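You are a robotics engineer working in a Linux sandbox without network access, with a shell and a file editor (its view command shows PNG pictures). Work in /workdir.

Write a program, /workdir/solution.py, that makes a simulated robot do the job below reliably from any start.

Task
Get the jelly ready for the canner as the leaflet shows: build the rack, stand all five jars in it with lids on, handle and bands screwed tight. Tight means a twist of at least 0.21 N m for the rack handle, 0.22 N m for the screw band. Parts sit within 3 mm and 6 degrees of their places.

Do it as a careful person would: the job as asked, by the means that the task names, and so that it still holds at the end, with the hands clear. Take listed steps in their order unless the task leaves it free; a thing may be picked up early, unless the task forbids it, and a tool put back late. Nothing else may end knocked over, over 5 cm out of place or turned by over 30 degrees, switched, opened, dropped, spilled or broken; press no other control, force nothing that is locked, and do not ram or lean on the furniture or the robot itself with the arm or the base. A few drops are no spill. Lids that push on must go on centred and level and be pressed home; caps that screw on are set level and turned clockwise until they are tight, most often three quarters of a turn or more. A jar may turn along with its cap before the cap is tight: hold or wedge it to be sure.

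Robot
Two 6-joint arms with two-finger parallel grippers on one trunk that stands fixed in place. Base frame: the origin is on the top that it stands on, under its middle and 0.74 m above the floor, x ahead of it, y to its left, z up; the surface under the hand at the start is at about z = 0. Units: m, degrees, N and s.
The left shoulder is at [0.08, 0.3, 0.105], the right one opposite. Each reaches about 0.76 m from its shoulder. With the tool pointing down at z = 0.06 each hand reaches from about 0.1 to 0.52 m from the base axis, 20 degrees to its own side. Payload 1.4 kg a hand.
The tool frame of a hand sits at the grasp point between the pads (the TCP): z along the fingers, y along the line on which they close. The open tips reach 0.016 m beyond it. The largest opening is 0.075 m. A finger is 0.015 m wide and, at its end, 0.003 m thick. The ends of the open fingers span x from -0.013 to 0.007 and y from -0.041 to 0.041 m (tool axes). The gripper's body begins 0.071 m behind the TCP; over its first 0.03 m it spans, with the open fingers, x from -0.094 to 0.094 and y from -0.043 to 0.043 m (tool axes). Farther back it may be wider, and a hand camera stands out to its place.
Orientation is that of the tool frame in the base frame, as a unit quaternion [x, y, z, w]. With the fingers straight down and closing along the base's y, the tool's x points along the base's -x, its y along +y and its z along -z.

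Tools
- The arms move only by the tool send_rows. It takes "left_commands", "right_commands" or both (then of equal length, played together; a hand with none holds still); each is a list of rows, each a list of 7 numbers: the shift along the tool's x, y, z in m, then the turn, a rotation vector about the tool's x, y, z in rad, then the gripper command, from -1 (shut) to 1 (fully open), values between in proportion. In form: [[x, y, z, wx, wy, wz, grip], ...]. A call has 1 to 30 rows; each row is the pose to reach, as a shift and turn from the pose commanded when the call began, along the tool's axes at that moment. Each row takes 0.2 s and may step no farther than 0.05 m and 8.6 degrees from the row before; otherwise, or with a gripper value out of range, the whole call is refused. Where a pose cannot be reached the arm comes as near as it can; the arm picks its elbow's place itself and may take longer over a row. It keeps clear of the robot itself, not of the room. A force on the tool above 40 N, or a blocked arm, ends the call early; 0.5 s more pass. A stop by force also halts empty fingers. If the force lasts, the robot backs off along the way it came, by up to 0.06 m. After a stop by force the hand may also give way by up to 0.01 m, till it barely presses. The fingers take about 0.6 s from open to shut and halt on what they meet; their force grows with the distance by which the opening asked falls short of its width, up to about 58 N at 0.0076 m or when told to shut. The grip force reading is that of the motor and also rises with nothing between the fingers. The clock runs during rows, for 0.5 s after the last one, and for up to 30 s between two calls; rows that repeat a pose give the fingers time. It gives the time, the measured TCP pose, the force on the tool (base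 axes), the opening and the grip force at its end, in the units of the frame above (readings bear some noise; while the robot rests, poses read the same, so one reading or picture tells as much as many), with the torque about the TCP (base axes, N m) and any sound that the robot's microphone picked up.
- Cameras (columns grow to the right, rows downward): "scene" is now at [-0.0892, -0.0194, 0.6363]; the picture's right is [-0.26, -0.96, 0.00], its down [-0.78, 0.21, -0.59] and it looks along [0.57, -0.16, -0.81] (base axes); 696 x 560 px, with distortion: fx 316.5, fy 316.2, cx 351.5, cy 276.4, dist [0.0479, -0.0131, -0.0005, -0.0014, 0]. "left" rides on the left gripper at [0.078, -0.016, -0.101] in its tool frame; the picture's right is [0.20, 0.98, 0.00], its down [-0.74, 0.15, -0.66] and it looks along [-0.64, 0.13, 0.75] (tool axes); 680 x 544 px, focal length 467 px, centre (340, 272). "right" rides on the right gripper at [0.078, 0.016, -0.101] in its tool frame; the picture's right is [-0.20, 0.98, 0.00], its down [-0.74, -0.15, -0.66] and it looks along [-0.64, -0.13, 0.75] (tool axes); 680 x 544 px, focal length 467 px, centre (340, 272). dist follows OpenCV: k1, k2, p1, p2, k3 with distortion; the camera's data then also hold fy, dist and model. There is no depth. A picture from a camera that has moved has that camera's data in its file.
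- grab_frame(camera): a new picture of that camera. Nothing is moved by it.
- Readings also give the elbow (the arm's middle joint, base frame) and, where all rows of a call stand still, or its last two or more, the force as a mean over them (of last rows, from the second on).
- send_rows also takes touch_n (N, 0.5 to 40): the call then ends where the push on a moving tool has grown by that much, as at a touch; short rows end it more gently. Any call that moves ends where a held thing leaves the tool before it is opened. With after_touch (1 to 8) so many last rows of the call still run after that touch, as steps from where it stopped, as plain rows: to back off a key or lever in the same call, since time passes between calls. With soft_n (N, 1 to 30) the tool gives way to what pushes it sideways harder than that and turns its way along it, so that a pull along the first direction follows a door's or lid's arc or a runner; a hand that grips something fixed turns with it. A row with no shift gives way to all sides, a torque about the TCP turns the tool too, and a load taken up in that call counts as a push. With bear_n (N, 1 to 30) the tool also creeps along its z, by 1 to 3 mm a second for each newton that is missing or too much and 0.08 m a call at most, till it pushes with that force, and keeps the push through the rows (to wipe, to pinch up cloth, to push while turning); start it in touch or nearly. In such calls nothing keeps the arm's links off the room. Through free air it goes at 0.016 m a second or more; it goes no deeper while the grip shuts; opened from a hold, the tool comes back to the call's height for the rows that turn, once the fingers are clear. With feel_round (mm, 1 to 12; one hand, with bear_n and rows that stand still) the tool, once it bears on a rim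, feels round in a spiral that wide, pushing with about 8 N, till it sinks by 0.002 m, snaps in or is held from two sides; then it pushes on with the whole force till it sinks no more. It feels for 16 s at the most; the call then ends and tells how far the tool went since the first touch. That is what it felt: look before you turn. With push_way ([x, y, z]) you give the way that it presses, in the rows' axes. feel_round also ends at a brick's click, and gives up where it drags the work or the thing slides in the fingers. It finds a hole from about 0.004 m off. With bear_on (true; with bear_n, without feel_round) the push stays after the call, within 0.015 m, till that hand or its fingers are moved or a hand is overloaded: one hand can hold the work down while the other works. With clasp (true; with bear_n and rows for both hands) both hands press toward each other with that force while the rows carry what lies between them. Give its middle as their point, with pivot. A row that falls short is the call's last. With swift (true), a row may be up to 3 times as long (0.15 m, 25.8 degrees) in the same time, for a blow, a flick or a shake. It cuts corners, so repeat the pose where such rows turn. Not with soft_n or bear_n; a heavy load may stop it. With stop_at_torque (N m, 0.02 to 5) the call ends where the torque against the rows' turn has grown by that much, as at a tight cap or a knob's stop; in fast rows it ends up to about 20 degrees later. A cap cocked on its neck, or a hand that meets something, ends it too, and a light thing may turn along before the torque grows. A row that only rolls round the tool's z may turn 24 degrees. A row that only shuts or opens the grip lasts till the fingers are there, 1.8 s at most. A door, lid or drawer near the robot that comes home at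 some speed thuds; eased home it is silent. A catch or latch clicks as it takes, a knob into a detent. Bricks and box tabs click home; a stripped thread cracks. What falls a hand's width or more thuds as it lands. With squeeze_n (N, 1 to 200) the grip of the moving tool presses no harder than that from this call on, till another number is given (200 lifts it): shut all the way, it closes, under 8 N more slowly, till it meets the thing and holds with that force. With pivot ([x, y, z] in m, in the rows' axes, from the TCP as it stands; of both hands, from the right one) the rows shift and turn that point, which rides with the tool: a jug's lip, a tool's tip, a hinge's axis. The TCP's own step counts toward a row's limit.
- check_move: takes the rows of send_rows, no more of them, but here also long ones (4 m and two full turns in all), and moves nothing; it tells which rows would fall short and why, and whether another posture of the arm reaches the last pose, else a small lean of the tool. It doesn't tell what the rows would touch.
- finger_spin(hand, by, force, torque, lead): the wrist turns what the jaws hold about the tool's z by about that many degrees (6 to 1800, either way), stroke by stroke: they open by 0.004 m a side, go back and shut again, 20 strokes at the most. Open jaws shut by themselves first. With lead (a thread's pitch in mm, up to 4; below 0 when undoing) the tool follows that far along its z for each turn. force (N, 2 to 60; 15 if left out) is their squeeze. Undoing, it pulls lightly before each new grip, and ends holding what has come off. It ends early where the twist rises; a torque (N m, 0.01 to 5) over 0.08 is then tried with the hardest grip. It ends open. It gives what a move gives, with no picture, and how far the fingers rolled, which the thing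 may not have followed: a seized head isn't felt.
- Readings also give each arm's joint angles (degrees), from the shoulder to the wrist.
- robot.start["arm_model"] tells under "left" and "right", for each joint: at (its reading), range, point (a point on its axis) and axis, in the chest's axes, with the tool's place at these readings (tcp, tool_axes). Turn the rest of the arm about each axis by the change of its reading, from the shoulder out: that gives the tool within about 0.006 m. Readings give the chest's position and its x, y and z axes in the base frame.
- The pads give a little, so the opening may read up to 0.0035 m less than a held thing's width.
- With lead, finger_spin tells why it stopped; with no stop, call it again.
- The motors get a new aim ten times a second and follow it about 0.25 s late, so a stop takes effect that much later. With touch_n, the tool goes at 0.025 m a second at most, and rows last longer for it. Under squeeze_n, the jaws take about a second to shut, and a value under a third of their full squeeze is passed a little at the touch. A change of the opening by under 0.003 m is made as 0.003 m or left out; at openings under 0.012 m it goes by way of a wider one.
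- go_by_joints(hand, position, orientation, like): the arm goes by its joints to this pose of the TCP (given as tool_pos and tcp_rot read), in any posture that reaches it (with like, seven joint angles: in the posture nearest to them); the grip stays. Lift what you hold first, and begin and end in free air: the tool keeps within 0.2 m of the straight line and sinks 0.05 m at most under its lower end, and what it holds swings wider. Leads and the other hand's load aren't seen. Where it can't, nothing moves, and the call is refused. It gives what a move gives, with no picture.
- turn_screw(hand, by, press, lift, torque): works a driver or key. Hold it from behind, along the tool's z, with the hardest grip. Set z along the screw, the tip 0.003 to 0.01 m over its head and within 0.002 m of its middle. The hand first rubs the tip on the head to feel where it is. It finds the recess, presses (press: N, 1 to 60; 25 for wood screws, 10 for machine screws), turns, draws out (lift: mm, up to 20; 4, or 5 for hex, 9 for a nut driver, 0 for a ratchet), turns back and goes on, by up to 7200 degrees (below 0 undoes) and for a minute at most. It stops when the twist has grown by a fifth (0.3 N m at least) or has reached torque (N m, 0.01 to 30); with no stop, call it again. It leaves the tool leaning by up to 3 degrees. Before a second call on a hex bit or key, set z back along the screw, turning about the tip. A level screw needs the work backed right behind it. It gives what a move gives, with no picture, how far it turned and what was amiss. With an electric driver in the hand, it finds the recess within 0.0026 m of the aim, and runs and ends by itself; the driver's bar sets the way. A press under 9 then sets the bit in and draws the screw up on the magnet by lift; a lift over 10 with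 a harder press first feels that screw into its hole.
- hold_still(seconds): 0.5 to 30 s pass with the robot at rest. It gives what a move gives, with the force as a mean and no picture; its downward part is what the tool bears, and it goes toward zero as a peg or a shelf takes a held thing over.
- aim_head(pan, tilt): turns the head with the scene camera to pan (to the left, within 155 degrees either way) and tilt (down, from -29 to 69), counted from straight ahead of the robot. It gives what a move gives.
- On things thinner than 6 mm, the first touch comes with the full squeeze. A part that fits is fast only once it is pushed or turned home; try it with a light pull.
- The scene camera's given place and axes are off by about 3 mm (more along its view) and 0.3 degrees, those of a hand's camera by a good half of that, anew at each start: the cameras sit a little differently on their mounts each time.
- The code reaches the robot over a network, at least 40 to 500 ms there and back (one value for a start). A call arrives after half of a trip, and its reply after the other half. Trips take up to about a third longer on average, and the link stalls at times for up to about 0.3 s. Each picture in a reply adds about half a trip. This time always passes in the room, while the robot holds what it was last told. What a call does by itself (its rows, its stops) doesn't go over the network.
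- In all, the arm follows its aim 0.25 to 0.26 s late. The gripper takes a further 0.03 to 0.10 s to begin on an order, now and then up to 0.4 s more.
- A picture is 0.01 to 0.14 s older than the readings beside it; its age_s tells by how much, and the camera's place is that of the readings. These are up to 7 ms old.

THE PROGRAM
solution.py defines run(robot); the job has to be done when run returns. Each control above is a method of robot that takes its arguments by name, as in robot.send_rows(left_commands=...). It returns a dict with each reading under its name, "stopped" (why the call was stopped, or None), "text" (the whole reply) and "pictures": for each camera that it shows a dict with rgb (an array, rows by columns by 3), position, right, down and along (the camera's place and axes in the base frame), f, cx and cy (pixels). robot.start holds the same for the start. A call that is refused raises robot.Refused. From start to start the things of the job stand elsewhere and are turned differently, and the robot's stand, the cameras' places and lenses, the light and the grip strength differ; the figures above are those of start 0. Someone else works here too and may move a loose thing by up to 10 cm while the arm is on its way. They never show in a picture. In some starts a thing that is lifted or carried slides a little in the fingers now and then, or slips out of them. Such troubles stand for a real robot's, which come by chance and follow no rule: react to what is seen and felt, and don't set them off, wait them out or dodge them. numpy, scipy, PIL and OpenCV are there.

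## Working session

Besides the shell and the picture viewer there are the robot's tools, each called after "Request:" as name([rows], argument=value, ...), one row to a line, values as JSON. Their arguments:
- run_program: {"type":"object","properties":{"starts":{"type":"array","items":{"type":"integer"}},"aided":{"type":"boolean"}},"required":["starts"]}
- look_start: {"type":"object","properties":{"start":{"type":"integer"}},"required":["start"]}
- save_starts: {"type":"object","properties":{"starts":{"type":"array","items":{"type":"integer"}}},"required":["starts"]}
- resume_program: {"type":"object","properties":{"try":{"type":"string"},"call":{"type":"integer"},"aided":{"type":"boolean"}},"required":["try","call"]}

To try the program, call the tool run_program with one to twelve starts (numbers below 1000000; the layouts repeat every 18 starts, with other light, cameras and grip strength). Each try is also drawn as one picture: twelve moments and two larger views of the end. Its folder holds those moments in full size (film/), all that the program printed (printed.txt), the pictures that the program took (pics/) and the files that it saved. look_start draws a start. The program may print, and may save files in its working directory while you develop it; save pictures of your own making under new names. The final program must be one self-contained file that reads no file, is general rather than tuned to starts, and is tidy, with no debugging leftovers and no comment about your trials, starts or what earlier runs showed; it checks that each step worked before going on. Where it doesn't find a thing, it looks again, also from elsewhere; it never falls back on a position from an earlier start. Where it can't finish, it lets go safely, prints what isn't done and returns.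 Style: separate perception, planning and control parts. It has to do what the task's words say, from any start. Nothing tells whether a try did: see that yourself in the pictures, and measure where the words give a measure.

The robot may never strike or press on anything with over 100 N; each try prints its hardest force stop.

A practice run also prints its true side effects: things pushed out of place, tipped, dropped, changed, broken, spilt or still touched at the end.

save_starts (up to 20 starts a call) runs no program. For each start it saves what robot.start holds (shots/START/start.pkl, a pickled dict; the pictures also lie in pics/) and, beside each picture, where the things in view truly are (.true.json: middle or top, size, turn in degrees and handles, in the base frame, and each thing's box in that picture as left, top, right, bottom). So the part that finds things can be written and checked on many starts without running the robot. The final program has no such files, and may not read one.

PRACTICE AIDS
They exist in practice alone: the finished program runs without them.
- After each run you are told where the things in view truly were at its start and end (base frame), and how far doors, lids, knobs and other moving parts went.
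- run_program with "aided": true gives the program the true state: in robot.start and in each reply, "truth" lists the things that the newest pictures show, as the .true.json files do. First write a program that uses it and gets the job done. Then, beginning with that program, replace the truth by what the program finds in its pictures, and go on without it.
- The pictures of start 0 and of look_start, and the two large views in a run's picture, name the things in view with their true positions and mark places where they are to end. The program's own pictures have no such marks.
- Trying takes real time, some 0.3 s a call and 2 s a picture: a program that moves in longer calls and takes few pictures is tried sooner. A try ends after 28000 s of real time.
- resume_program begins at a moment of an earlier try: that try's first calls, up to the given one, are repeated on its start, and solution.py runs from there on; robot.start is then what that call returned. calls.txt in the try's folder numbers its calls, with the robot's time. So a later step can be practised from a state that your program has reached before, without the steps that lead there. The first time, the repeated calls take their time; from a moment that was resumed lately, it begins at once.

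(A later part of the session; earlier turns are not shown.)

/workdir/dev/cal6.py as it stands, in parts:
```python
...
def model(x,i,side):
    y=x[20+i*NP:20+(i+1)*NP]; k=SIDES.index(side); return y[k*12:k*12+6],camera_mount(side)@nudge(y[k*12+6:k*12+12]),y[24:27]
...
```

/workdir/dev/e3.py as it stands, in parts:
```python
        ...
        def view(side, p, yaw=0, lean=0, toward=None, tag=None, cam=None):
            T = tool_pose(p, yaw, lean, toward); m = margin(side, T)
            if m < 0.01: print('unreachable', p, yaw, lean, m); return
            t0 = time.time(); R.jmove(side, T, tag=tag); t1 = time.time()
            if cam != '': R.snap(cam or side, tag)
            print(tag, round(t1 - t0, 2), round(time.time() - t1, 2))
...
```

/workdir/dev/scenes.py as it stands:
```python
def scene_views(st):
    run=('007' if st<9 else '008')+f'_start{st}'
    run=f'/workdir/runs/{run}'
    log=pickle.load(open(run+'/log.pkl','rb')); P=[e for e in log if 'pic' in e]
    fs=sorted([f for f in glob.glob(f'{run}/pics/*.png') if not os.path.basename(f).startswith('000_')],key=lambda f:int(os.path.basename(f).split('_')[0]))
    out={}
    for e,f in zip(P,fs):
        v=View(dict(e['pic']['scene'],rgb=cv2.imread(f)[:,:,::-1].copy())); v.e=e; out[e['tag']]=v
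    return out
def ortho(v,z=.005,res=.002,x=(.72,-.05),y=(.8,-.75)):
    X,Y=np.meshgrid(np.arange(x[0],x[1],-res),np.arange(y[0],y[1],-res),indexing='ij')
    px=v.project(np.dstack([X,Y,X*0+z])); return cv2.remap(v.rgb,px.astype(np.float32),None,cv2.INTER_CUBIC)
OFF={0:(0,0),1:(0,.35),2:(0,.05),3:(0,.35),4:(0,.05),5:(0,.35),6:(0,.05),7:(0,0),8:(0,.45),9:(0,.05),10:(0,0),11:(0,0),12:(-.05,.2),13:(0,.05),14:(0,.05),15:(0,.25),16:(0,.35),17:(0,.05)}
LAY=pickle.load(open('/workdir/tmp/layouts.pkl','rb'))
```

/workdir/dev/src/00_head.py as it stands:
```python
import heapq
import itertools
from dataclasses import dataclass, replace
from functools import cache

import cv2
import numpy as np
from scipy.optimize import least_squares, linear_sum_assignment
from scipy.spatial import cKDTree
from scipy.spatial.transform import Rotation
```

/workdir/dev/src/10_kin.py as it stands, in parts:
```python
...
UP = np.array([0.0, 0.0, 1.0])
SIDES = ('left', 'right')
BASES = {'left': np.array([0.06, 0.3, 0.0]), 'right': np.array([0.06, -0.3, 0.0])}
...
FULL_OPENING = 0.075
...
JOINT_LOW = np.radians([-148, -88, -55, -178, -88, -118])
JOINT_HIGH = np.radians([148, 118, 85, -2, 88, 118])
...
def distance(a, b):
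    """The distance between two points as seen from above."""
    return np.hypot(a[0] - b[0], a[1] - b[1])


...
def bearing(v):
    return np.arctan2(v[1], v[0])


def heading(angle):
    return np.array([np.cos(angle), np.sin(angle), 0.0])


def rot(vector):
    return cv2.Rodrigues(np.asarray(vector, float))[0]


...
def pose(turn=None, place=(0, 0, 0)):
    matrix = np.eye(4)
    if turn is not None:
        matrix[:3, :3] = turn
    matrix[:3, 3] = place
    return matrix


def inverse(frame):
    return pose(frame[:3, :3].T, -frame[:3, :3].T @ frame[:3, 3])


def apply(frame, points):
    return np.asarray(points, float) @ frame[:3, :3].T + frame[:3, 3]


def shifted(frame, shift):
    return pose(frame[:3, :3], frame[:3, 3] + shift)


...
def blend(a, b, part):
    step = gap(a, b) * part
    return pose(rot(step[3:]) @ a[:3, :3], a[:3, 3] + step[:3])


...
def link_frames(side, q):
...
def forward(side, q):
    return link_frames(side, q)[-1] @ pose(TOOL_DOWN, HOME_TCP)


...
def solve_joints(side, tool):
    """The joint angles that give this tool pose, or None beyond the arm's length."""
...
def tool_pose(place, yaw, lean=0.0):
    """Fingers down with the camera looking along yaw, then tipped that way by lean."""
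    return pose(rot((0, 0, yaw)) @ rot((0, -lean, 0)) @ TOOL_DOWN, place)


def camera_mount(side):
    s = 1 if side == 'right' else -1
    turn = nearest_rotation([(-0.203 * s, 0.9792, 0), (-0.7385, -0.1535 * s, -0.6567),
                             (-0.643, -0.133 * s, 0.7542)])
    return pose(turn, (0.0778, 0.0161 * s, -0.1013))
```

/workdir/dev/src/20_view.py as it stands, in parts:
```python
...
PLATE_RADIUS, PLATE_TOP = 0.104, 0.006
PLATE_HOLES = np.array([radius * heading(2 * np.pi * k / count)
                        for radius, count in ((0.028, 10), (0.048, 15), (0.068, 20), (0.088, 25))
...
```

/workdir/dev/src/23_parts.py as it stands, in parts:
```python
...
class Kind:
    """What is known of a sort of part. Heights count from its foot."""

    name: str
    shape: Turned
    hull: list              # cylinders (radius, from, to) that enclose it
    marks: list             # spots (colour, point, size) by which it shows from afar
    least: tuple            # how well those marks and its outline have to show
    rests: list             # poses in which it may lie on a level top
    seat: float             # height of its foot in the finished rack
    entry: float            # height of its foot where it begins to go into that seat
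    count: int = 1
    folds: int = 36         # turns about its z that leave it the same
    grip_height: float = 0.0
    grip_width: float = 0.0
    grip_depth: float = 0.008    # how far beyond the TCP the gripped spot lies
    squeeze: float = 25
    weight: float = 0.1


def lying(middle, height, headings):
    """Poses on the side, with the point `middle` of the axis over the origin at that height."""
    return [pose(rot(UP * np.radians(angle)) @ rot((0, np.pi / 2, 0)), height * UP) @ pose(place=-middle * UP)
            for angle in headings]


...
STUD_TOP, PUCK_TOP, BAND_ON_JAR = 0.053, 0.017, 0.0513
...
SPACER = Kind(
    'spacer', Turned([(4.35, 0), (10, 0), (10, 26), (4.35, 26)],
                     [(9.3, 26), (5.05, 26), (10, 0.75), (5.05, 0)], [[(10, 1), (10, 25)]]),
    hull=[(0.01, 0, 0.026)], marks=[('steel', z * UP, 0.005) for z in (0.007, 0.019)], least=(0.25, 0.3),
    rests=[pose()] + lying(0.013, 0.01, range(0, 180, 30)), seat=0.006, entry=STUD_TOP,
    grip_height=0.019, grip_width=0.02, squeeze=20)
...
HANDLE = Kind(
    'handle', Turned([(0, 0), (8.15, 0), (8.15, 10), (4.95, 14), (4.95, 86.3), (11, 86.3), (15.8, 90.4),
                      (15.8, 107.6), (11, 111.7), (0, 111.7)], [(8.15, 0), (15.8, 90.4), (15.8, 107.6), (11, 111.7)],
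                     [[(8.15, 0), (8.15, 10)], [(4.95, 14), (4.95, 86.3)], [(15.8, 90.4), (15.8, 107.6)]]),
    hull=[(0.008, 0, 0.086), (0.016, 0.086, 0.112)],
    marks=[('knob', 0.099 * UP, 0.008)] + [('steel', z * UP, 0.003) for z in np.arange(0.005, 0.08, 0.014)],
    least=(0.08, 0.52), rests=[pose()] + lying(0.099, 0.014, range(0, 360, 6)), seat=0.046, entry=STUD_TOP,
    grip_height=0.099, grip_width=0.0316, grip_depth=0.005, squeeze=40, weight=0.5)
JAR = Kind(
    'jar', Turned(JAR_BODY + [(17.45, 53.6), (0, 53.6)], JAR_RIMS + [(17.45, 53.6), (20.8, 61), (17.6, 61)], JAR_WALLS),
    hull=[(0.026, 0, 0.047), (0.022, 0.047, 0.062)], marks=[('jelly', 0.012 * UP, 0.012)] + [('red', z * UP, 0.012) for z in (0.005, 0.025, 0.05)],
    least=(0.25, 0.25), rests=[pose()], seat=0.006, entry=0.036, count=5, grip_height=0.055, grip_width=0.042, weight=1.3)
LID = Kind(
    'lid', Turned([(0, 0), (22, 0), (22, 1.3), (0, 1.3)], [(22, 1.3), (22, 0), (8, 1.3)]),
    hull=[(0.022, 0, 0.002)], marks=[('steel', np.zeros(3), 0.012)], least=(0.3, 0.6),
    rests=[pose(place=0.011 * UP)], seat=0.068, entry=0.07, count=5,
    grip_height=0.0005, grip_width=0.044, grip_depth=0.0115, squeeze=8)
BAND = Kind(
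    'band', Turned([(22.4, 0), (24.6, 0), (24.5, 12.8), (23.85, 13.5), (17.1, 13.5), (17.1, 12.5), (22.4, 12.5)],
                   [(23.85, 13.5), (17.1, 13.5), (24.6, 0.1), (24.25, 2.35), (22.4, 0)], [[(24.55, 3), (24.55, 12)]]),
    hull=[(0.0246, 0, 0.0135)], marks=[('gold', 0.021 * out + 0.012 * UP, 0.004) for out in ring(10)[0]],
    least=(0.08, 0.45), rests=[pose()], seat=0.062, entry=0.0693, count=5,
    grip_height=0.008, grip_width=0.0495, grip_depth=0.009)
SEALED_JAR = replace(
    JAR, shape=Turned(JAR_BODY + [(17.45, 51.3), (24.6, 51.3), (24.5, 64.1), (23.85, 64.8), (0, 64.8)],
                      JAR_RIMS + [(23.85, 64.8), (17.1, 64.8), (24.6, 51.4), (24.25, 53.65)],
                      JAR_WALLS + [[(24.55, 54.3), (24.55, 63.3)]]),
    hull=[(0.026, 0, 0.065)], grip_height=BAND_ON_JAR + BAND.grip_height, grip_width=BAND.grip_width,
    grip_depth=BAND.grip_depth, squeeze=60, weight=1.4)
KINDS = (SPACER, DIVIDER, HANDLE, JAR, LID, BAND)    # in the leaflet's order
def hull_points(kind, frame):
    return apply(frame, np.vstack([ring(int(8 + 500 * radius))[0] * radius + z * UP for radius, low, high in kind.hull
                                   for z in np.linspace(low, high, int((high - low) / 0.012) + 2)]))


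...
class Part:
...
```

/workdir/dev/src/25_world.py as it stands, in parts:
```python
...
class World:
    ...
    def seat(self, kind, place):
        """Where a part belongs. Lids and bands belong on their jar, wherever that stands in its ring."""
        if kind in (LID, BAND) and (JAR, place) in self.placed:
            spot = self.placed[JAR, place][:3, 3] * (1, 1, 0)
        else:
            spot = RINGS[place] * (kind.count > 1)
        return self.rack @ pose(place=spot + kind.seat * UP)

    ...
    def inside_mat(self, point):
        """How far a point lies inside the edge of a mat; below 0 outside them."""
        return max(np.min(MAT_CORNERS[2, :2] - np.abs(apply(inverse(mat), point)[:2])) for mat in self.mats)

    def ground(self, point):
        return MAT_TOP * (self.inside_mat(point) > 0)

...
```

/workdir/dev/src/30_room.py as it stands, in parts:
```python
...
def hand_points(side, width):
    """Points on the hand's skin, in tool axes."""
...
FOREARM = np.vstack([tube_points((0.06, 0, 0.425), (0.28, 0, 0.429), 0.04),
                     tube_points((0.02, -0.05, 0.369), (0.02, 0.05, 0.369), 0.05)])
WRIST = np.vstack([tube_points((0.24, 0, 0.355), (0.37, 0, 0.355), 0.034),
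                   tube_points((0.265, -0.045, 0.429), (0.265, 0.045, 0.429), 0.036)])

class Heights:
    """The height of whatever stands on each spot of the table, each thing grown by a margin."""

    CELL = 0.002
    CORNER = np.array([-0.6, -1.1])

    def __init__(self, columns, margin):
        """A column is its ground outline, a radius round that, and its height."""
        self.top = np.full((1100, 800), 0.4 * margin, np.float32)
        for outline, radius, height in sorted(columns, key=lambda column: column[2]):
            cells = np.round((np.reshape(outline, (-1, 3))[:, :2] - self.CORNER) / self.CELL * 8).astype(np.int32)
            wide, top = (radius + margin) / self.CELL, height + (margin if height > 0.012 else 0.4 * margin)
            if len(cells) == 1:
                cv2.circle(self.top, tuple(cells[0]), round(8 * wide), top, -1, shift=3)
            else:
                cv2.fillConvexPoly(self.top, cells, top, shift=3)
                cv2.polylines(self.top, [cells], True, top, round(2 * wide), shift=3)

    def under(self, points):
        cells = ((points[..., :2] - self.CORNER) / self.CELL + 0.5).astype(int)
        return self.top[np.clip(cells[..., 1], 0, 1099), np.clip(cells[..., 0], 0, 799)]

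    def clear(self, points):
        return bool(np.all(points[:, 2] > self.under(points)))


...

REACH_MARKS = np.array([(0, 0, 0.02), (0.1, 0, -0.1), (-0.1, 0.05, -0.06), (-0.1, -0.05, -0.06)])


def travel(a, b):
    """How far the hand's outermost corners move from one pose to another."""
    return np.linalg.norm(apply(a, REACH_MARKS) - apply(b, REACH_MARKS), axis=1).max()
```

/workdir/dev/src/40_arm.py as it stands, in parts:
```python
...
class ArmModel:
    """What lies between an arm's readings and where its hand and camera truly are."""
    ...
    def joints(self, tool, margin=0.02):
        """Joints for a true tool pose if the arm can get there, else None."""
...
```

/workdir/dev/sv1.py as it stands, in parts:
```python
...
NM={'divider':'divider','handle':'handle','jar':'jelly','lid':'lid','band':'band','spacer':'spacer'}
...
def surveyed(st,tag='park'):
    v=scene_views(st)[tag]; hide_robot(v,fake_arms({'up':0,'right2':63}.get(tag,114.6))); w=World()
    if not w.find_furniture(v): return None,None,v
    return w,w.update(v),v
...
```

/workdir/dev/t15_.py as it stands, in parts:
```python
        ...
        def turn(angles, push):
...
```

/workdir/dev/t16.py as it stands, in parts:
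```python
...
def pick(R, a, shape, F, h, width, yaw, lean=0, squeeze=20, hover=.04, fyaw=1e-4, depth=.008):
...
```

```bash
cd /workdir/dev; python3 - <<'E'
p='src/30_room.py'; s=open(p).read()
a=s.index("class Heights:")
s=s[:a]+'''REACH_MARKS = np.array([(0, 0, 0.02), (0.1, 0, -0.1), (-0.1, 0.05, -0.06), (-0.1, -0.05, -0.06)])


def travel(a, b):
    """How far the hand's outermost corners move from one pose to another."""
    return np.linalg.norm(apply(a, REACH_MARKS) - apply(b, REACH_MARKS), axis=1).max()


def backed(tool, back, up=0.0):
    return shifted(tool, up * UP - back * tool[:3, 2])


class Room:
    """The height of whatever stands on each spot of the table, with everything grown by several margins."""

    MARGINS = (0.014, 0.008, 0.003, 0.0)
    CELL = 0.002
    CORNER = np.array([-0.5, -0.9])
    SHAPE = np.array([900, 650])

    def __init__(self, columns, bodies=None):
        """A column is a ground outline, a radius round that and a height. Bodies are points on the other arm."""
        self.bodies = None if bodies is None else cKDTree(bodies)
        self.tops = np.empty((len(self.MARGINS), *self.SHAPE), np.float32)
        for top, margin in zip(self.tops, self.MARGINS):
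            top[:] = 0.3 * margin
            for outline, radius, height in sorted(columns, key=lambda column: column[2]):
                cells = np.round((np.reshape(outline, (-1, 3))[:, :2] - self.CORNER) / self.CELL * 8).astype(np.int32)
                level = height + margin * (1 if height > 0.02 else 0.3)
                cv2.fillConvexPoly(top, cells, level, shift=3)
                cv2.polylines(top, [cells[np.r_[:len(cells), 0]]], False, level,
                              max(1, round(2 * (radius + margin) / self.CELL)), shift=3)

    def cells(self, points):
        cells = ((points[..., :2] - self.CORNER) / self.CELL + 0.5).astype(int)
        return np.clip(cells[..., 1], 0, self.SHAPE[0] - 1), np.clip(cells[..., 0], 0, self.SHAPE[1] - 1)

    def crowding(self, points):
        """How many of the margins these points break."""
        rows, columns = self.cells(points)
        broken = int(np.sum(np.any(points[:, 2] <= self.tops[:, rows, columns], axis=1)))
        if self.bodies is not None and broken < len(self.MARGINS):
            nearest = self.bodies.query(points[::2], distance_upper_bound=0.03)[0].min()
            broken = max(broken, int(np.sum(nearest < np.add(self.MARGINS, 0.008))))
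        return broken


class Mover:
    """An arm with a certain opening and cargo, for asking where it may be."""

    def __init__(self, model, width, cargo=None):
        self.model, self.side, self.level = model, model.side, cargo is not None
        self.points = hand_points(self.side, round(width, 3))
        if cargo is not None:
            self.points = np.vstack([self.points, cargo])

    def body(self, tool, q):
        links = link_frames(self.side, q)
        return np.vstack([apply(tool, self.points), apply(links[2], FOREARM), apply(links[3], WRIST)])

    def crowding(self, tool, room, margin=0.03):
        """How many of the room's margins the arm breaks in this pose, and its joints; infinitely many out of reach."""
        q = self.model.joints(tool, margin)
        return np.inf if q is None else room.crowding(self.body(tool, q)), q

    def polar(self, tool):
        """A pose as its bearing from the arm's base and the same pose swung to bearing zero."""
        swing = bearing(tool[:3, 3] - BASES[self.side])
        return swing, pose(rot((0, 0, -swing))) @ shifted(tool, -BASES[self.side])

    def unfold(self, swing, tool):
        return pose(rot((0, 0, swing)), BASES[self.side]) @ tool

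    def sweep(self, a, b, room, allowed):
        """Joints along the arc from one pose to another, or None where it is more crowded than allowed."""
        (swing_a, flat_a), (swing_b, flat_b) = self.polar(a), self.polar(b)
        length = max(travel(flat_a, flat_b), abs(swing_b - swing_a) * (0.05 + max(flat_a[0, 3], flat_b[0, 3])))
        parts = np.linspace(0, 1, int(length / 0.01) + 2)
        path = [solve_joints(self.side, a)] + [None] * (len(parts) - 1)
        for k in sorted(range(1, len(parts)), key=lambda k: -(k & -k)):
            tool = self.unfold(swing_a + (swing_b - swing_a) * parts[k], blend(flat_a, flat_b, parts[k]))
            crowding, path[k] = self.crowding(tool, room, -0.01)
            if crowding and crowding > allowed(tool):
                return None
        return path if np.abs(np.diff(path, axis=0)).max() < 0.3 else None

    def waypoints(self, start, goal):
        """Poses to pass through: over either end, drawn in or raised. Without cargo, also tipped up."""
        (swing_a, flat_a), (swing_b, flat_b) = self.polar(start), self.polar(goal)
        turns = [flat_a[:3, :3], flat_b[:3, :3]]
        if self.level:
            turns += [rot((0, 0, np.pi / 2 - bearing(turn[:, 1]))) @ turn for turn in turns]
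        else:
            turns += [tool_pose(0, 0, lean)[:3, :3] for lean in (0.1, 0.5)]
        poses = [backed(end, back, up) for end in (start, goal) for back in (0, 0.03) for up in (0.015, 0.035, 0.06, 0.09)]
        for swing, radius in ((swing_a, flat_a[0, 3]), (swing_b, flat_b[0, 3])):
            poses += [self.unfold(swing, pose(turn, (r, 0, z))) for turn in turns
                      for r in (radius, radius - 0.04, 0.18, 0.25, 0.32, 0.4) for z in (0.08, 0.11, 0.14, 0.17, 0.21, 0.25)]
        return poses

    def route(self, start, goal, room):
        """The shortest free way by a few waypoints, as a list of legs of joints, or None."""
        ends = [(end, min(self.crowding(end, room, -0.1)[0], 3)) for end in (start, goal)]
        for usual in (0, 1, 2):
            def allowed(tool):
                return max([usual] + [crowding - int(travel(tool, end) / 0.03) for end, crowding in ends])

            if (direct := self.sweep(start, goal, room, allowed)) is not None:
                return [direct]
            nodes = [tool for tool in self.waypoints(start, goal) if self.crowding(tool, room)[0] <= allowed(tool)]
            if legs := self.link([start, goal] + nodes, room, allowed):
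                return legs
        return None

    def link(self, nodes, room, allowed):
        """Searches for a chain of free legs from the first node to the second."""
        marks = np.array([apply(node, REACH_MARKS) for node in nodes])
        lengths = np.linalg.norm(marks[:, None] - marks, axis=3).max(2) + 0.04
        legs, queue = {0: []}, [(lengths[0, k] + 1.3 * lengths[k, 1], lengths[0, k], 0, k) for k in range(2, len(nodes))]
        heapq.heapify(queue)
        tries = 1500
        while queue and tries:
            _, length, a, b = heapq.heappop(queue)
            if b in legs:
                continue
            tries -= 1
            if (leg := self.sweep(nodes[a], nodes[b], room, allowed)) is None:
                continue
            legs[b] = legs[a] + [leg]
            if b == 1:
                return legs[b]
            for k in set(range(len(nodes))) - set(legs):
                total = length + lengths[b, k]
                heapq.heappush(queue, (total + 1.3 * lengths[k, 1] * (k != 1) - (k == 1), total, b, k))
        return None


'''
open(p,'w').write(s)
p='src/23_parts.py'; s=open(p).read()
s=s.replace('''    weight: float = 0.1
''','''    weight: float = 0.1
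    seat_leans: tuple = (-30, 40)    # how far the hand may lean, in degrees, and still see it go in
''')
s=s.replace("grip_depth=0.005, squeeze=40, weight=0.5)","grip_depth=0.005, squeeze=40, weight=0.5, seat_leans=(-60, 10))")
s=s.replace("PLATE_HOLES","PLATE_HOLES")
open(p,'w').write(s)
E
cat > src/31_plan.py <<'E'
# ---------------------------------------------------------------------------
# Planning: grasps, and the hops by which a part gets to its place
# ---------------------------------------------------------------------------

LEANS = (-30, -20, -10, 0, 10, 20, 30, 40)
STEEP_LEANS = (-90, -75, -60, -52, -45, -38, 45, 52, 60, 75, 90)    # for parts that may lie on their side
CROWDING_COSTS = (0, 0.7, 2.5)
HOP_COST = 3.0
APPROACH, PLAY, HOVER = 0.06, 0.016, 0.016
BAND_TILT = np.radians(9)


@dataclass
class Spot:
    """A pose for a part: its place in the rack if that has a number, else somewhere to rest on the way."""

    frame: np.ndarray
    place: int = None
    cost: float = 0.0


@dataclass
class Hop:
    part: Part
    side: str
    tool: np.ndarray
    spot: Spot
    cost: float


def grasp(kind, lean, phase=0):
    """The tool's pose in the frame of a part that it holds."""
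    return backed(tool_pose(kind.grip_height * UP, np.radians(phase), np.radians(lean)), kind.grip_depth)


def turned(tool, frame, angle):
    """The tool's pose after the part at `frame` has been turned about its axis."""
    return frame @ pose(rot(UP * angle)) @ inverse(frame) @ tool


def tipped(tool, centre, angle):
    """The tool's pose when it leans farther by turning about a point."""
    return pose(rot(-angle * tool[:3, 1]), centre) @ shifted(tool, -centre)


def picking_poses(kind, frame, tool):
    return [backed(tool, 0, 0.004), backed(tool, APPROACH), backed(tool, APPROACH / 2), backed(tool, 0.01, 0.025)]


def seating_poses(kind, frame, tool):
    poses = [backed(tool, 0, 0.002), backed(tool, 0, kind.entry - kind.seat + HOVER), backed(tool, 0.04)]
    if kind is HANDLE:
        poses += [turned(tool, frame, -angle) for angle in (0.4, 0.8, 1.2)]
    if kind is BAND:
        poses.append(backed(tipped(tool, frame[:3, 3], BAND_TILT), 0, 0.01))
    if kind is SEALED_JAR:
        poses.append(backed(tool, APPROACH))
    return poses


def strain(q, tool):
    """How awkward a posture is."""
    spare = np.minimum(q - JOINT_LOW, JOINT_HIGH - q)
    return 0.25 * q[5] ** 2 + 0.6 * q[4] ** 2 + 3 * tool[2, 1] ** 2 + 5 * np.sum(np.maximum(0.25 - spare, 0))


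def stance(model, kind, frame, hold, room, passes):
    """The cost and the tool pose of the best way round to hold a part so, given the poses that the hand passes."""
    mover, options, best = Mover(model, kind.grip_width + PLAY), [], (np.inf, None)
    for k in range(kind.folds):
        tool = frame @ pose(rot(UP * 2 * np.pi * k / kind.folds)) @ hold
        if abs(tool[2, 1]) < 0.45 and (q := model.joints(tool, 0.07)) is not None:
            options.append((strain(q, tool), k, tool))
    for cost, _, tool in sorted(options):
        worst = 0
        for passed in passes(kind, frame, tool):
            if worst >= len(CROWDING_COSTS) or cost + CROWDING_COSTS[worst] >= best[0]:
                break
            worst = max(worst, mover.crowding(passed, room, 0.04)[0])
        if worst < len(CROWDING_COSTS) and cost + CROWDING_COSTS[worst] < best[0]:
            best = cost + CROWDING_COSTS[worst], tool
    return best


class Planner:
    def __init__(self, world, models):
        self.world, self.models = world, models

    def seat_room(self, kind, place, without=None):
        own = [(JAR, place), (LID, place), (BAND, place)] if kind.count > 1 else [(kind, 0)]
        return Room(self.world.columns(without, own))

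    def rests(self, part, room):
        """Free spots near the rack where a part may be set down."""
        world, kind = self.world, part.kind
        free = cv2.distanceTransform((room.tops[-1] < MAT_TOP + 1e-3).view(np.uint8), cv2.DIST_L2, 5) * Room.CELL
        sides, radius = [mat[1, 3] for mat in world.mats], kind.hull[0][0]
        points = np.array([(x, y, 0) for x in np.arange(0.13, world.leaflet[0, 3] - 0.05, 0.015)
                           for y in np.arange(min(sides) - 0.1, max(sides) + 0.1, 0.015)])
        spare = np.minimum(free[room.cells(points)], np.hypot(*(points - world.rack[:3, 3])[:, :2].T) - PLATE_RADIUS) - radius
        chosen = []
        for k in np.argsort(np.hypot(*(points - world.rack[:3, 3])[:, :2].T) - 2 * np.minimum(spare, 0.05)):
            if (len(chosen) < 14 and spare[k] > 0.02 and abs(world.inside_mat(points[k])) > min(radius, 0.04) + 0.012
                    and all(distance(points[k], other) > 0.065 for other in chosen)):
                chosen.append(points[k] + world.ground(points[k]) * UP)
        spots = [Spot(pose(place=point + 0.002 * UP * (kind is LID)), cost=9 * (kind is LID) + 2 * (kind is HANDLE))
                 for point in chosen]
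        if kind is LID:
            taken = [other.middle for other in world.loose if other is not part]
            spots += [Spot(pose(place=puck * (1, 1, 0) + (PUCK_TOP + 0.002) * UP)) for puck in world.pucks
                      if all(distance(puck, other) > 0.045 for other in taken)]
        if kind in (SPACER, HANDLE):
            half = kind.hull[-1][2] / 2
            spots += [Spot(shifted(rest, point), cost=1) for point in chosen
                      if free[room.cells(point)] > half + 0.03 and abs(world.inside_mat(point)) > half + 0.012
                      and distance(point, world.rack[:3, 3]) > PLATE_RADIUS + half + 0.02
                      for rest in lying(half, kind.hull[-1][0] - 0.004 * (kind is HANDLE), range(0, 360, 45))][:32]
        return spots

    def holds(self, kind, spot, room, keys):
        """For each arm and grasp, the cost and the tool pose of holding a part at this spot."""
        found = {}
        for side, lean, phase in keys:
            if distance(spot.frame[:3, 3], BASES[side]) > 0.72:
                continue
            if spot.place is not None and not kind.seat_leans[0] <= lean <= kind.seat_leans[1]:
                continue
            passes = picking_poses if spot.place is None else seating_poses
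            cost, tool = stance(self.models[side], kind, spot.frame, grasp(kind, lean, phase), room, passes)
            if tool is not None:
                slant = np.arccos(-tool[2, 2]) if spot.place is None else 1.5 * np.radians(lean)
                found[side, lean, phase] = cost + spot.cost + slant ** 2, tool
        return found

    def next_hop(self, kind, places):
        """The first hop of the cheapest way to get one of the loose parts of a kind into one of these places."""
        leans = LEANS + STEEP_LEANS * (kind in (SPACER, HANDLE))
        keys = list(itertools.product(SIDES, leans, range(0, 360 // kind.folds, 12)))
        parts = [part for part in self.world.loose if part.kind is kind]
        rooms = {part: Room(self.world.columns(part)) for part in parts}
        picks = [(part, self.holds(kind, Spot(frame), rooms[part], keys)) for part in parts
                 for frame in [part.frame] + [part.frame @ pose(rot((0, np.pi, 0)), 0.026 * UP)] * (kind is SPACER)]
        onward = {}
        for place in places:
            spot = Spot(self.world.seat(kind, place), place)
            room = self.seat_room(kind, place, parts[0] if len(parts) == 1 else None)
            self.merge(onward, spot, self.holds(kind, spot, room, keys), 0)
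        best = self.cheapest(picks, onward)
        if best and best.cost < 2 * HOP_COST or not any(holds for _, holds in picks):
            return best
        part = min((min(holds.values(), key=first)[0], k, part) for k, (part, holds) in enumerate(picks) if holds)[2]
        picks = [pick for pick in picks if pick[0] is part]
        rests = [(spot, self.holds(kind, spot, rooms[part], keys)) for spot in self.rests(part, rooms[part])]
        for _ in range(3):
            before = dict(onward)
            for spot, holds in rests:
                rest = min((cost + before[key][0] for key, (cost, _) in holds.items() if key in before), default=np.inf)
                self.merge(onward, spot, holds, rest + HOP_COST)
        return min(filter(None, (best, self.cheapest(picks, onward))), key=lambda hop: hop.cost, default=None)

    @staticmethod
    def merge(onward, spot, holds, rest):
        """Notes this spot as the one to go to with each grasp for which it is the cheapest so far."""
        for key, (cost, _) in holds.items():
            if cost + rest < onward.get(key, (np.inf,))[0]:
                onward[key] = cost + rest, spot

    @staticmethod
    def cheapest(picks, onward):
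        hops = [Hop(part, key[0], tool, onward[key][1], cost + onward[key][0])
                for part, holds in picks for key, (cost, tool) in holds.items() if key in onward]
        return min(hops, key=lambda hop: hop.cost, default=None)

    def turning(self, kind, place, frame):
        """The arm, tool pose and angle for the longest clockwise strokes on a part in the rack, or None."""
        room, options, step = self.seat_room(kind, place), [], np.pi / 18
        for side, lean in itertools.product(SIDES, LEANS):
            mover = Mover(self.models[side], kind.grip_width + 0.01)
            tools = [turned(frame @ grasp(kind, lean), frame, -k * step) for k in range(36)]
            crowding = np.array([max(mover.crowding(passed, room, 0.07)[0] for passed in (tool, backed(tool, 0.025)))
                                 for tool in tools])
            for start, count in itertools.product(range(36), range(3, 19 if kind is HANDLE else 10)):
                if (worst := np.roll(crowding, -start)[:count + 1].max()) < len(CROWDING_COSTS):
                    middle = tools[(start + count // 2) % 36]
                    cost = (25 / count + CROWDING_COSTS[int(worst)] + 2 * np.radians(lean) ** 2
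                            + strain(solve_joints(side, middle), middle))
                    options.append((cost, side, tools[start], count * step))
        return min(options, key=first)[1:] if options else None

    def lifts(self, place):
        """The arms and tool poses that can take a sealed jar out of its ring, the best first."""
        room, spot = self.seat_room(JAR, place), Spot(self.world.rack @ self.world.placed[JAR, place], place)
        holds = self.holds(SEALED_JAR, spot, room, itertools.product(SIDES, LEANS, [0]))
        return [(key[0], tool) for key, (_, tool) in sorted(holds.items(), key=lambda item: item[1][0])]

    def meeting(self, side, held, room):
        """Where one hand can twist a jar's band while the other holds its glass: both tool poses, or None."""
        other = SIDES[side == 'left']
        twister = Mover(self.models[side], BAND.grip_width + 0.01, hull_points(SEALED_JAR, held))
        holder = Mover(self.models[other], FULL_OPENING)
        best = 0.012, None
        for tilt, z, x, y in itertools.product((35, 50), (0.08, 0.11, 0.14), (0.2, 0.16, 0.24, 0.28), (0.06, 0.12, 0, -0.06)):
            foot = np.array([x, np.sign(BASES[side][1]) * y, z])
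            toward = bearing(foot - BASES[other])
            jar = pose(rot(np.radians(tilt) * heading(toward + np.pi / 2)), foot)
            for lean in (85, 70):
                hold = jar @ backed(tool_pose(0.016 * UP, toward, np.radians(lean + tilt)), 0.004)
                crowding, q = holder.crowding(hold, room, 0.15)
                if crowding or holder.crowding(backed(hold, APPROACH), room, 0.1)[0]:
                    continue
                body = cKDTree(holder.body(hold, q))
                for spin in np.radians(range(0, 360, 20)):
                    tools = [turned(jar @ inverse(held), jar, spin - angle) for angle in (0, 0.3, 0.6)]
                    states = [twister.crowding(tool, room, 0.1) for tool in tools]
                    if not any(crowding for crowding, _ in states):
                        arms = np.vstack([np.delete(twister.body(tool, q), slice(len(hand_points(side, 0.06)), len(twister.points)), 0)
                                          for tool, (_, q) in zip(tools, states)])
                        gap_between = body.query(arms, distance_upper_bound=0.04)[0].min()
                        best = max(best, (gap_between, (tools[0], hold)), key=first)
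            if best[0] > 0.026:
                break
        return best[1]


E
python3 - <<'E'
p='/workdir/dev/src/00_head.py'; s=open(p).read()
s=s.replace("from functools import cache\n","from functools import cache\nfrom operator import itemgetter\n").replace(", linear_sum_assignment","")
s+="first = itemgetter(0)\n\n"
open(p,'w').write(s)
E
cat > dry.py <<'E'
import sys; __name__='x'; exec(open('/workdir/dev/sv1.py').read())
PARK={s:forward(s,np.radians([sg*100,10,-15,-15,0,0])) for s,sg in (('left',1),('right',-1))}
def build(st):
    w,d,v=surveyed(st); w.rack=pose(rot(UP*np.radians([t for t in LAY[st] if 'plate' in t['name']][0]['yaw']+90)),w.rack[:3,3]*(1,1,0))
    for kind in (SPACER,BAND,LID):
        for t in LAY[st]:
            if NM[kind.name] in t['name']:
                c=np.array(t['centre']); 
                if kind is SPACER:
                    w.loose=[p for p in w.loose if p.kind is not SPACER]
                    w.loose.append(Part(kind,shifted(pose() if t['tilt']<45 else lying(.013,.01,[t['yaw']+90])[0],c*(1,1,0)+w.ground(c)*UP)))
                elif all(distance(c,p.middle)>.03 for p in w.loose if p.kind is kind) and sum(p.kind is kind for p in w.loose)<5: w.loose.append(Part(kind,pose(place=c*(1,1,0)+t['foot_top_z'][0]*UP)))
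    for p in w.loose:
        if p.kind is LID: p.frame=pose(place=p.frame[:3,3]*(1,1,0)+.019*UP); w.pucks.append(p.frame[:3,3])
        elif p.upright and abs(w.inside_mat(p.frame[:3,3]))>.03 and p.kind is not SPACER: p.frame=pose(rot(UP*bearing(p.frame[:3,0])),p.frame[:3,3]*(1,1,0)+w.ground(p.frame[:3,3])*UP)
    return w
def dry(st,kinds=KINDS):
    w=build(st); models={s:ArmModel(s,camera_mount(s)) for s in SIDES}; P=Planner(w,models); out=''; T={'plan':0,'route':0,'turn':0,'meet':0}
    def route(side,a,b,room,width,cargo=None,tag=''):
        t=time.time(); r=Mover(models[side],width,cargo).route(a,b,room); T['route']+=time.time()-t
        return '' if r else f' NOROUTE({tag})'
    for kind in kinds:
        out+=' | '+kind.name[0].upper()
        for n in range(14):
            places=[k for k in range(kind.count) if (kind,k) not in w.placed]
            if not places or not any(p.kind is kind for p in w.loose): break
            t=time.time(); hop=P.next_hop(kind,places); T['plan']+=time.time()-t
            if hop is None: out+=' NONE'; break
            part=hop.part; held=inverse(hop.tool)@part.frame
            if kind is SPACER and (inverse(part.frame)@hop.tool@np.array([0,0,.008,1]))[2]<.013: held=held@pose(rot((0,np.pi,0)),.026*UP)
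            lean=np.degrees(np.arctan2(-held[0,2],-held[2,2]))
            out+=' %s%d%s(%.0f)'%(hop.side[0],round(lean),'>' if hop.spot.place is not None else '^' if hop.spot.frame[2,2]>.7 else '_',hop.cost)
            room=Room(w.columns(part)); out+=route(hop.side,PARK[hop.side],backed(hop.tool,APPROACH),Room(w.columns()),kind.grip_width+PLAY,tag='to')
            w.loose.remove(part); seat=hop.spot.place is not None
            room=P.seat_room(kind,hop.spot.place) if seat else Room(w.columns())
            c,tool=stance(models[hop.side],kind,hop.spot.frame,inverse(held),room,seating_poses if seat else picking_poses)
            out+=route(hop.side,backed(hop.tool,.01,.025),backed(tool,0,kind.entry-kind.seat+HOVER if seat else .025),Room(w.columns()),kind.grip_width,hull_points(kind,held),'carry')
            if seat: w.placed[kind,hop.spot.place]=inverse(w.rack)@hop.spot.frame
            else: w.loose.append(Part(kind,hop.spot.frame))
            out+=route(hop.side,backed(tool,.04),PARK[hop.side],Room(w.columns()),kind.grip_width+PLAY,tag='back')
            if seat and kind in (HANDLE,BAND):
                t=time.time(); r=P.turning(kind,hop.spot.place,hop.spot.frame); T['turn']+=time.time()-t
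                out+=' NOTURN' if r is None else '[%s%.0f]'%(r[0][0],np.degrees(r[2]))
            if seat and kind is BAND:
                t=time.time(); k=hop.spot.place; room=P.seat_room(JAR,k); F=w.rack@w.placed[JAR,k]; ok=' NOMEET'
                for i,(side,tool) in enumerate(P.lifts(k)[:3]):
                    held=inverse(tool)@F; m=P.meeting(side,held,room)
                    if m:
                        o=SIDES[side=='left']; mv=Mover(models[side],.05,hull_points(SEALED_JAR,held))
                        ok='{%d}'%i+route(side,backed(tool,0,.03+HOVER),m[0],room,.05,hull_points(SEALED_JAR,held),'meet')
                        ok+=route(o,PARK[o],backed(m[1],APPROACH),Room(w.columns(),mv.body(m[0],solve_joints(side,m[0]))),.075,tag='hold'); break
                out+=ok; T['meet']+=time.time()-t
    print(st,out,{k:round(v) for k,v in T.items()},flush=True)
if len(sys.argv)>1:
    for st in map(int,sys.argv[1:]): dry(st)
E
cd /workdir; time python3 dev/dry.py 0 1
```

```text
0  | S r10>(1) | D r0>(1) | H NONE | J l20>(0) r30>(1) l30>(1) l40>(2) r40>(2) | L r0>(0) r10>(0) r20>(0) r30>(1) r30>(1) | B r0>(0)[r90]{0} r0>(0)[r90]{0} r0>(0)[r90]{0} r0>(0)[r90]{0} r0>(0)[r90]{0} {'plan': 6, 'route': 5, 'turn': 1, 'meet': 4}
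1  | S r-45^(7) l0>(1) | D l30>(2) | H NONE | J l10>(0) l10>(0) l20>(0) l20>(1) l30>(1) | L l0>(0) l0>(0) l0>(0) l30>(1) l-10>(1) | B l0>(0)[l90]{0} l0>(0)[l90]{0} l10>(0)[l90]{0} l20>(2)[l90]{0} l30>(2)[l90]{0} {'plan': 9, 'route': 5, 'turn': 1, 'meet': 4}
real	0m36.818s
user	0m36.310s
sys	0m0.449s
```

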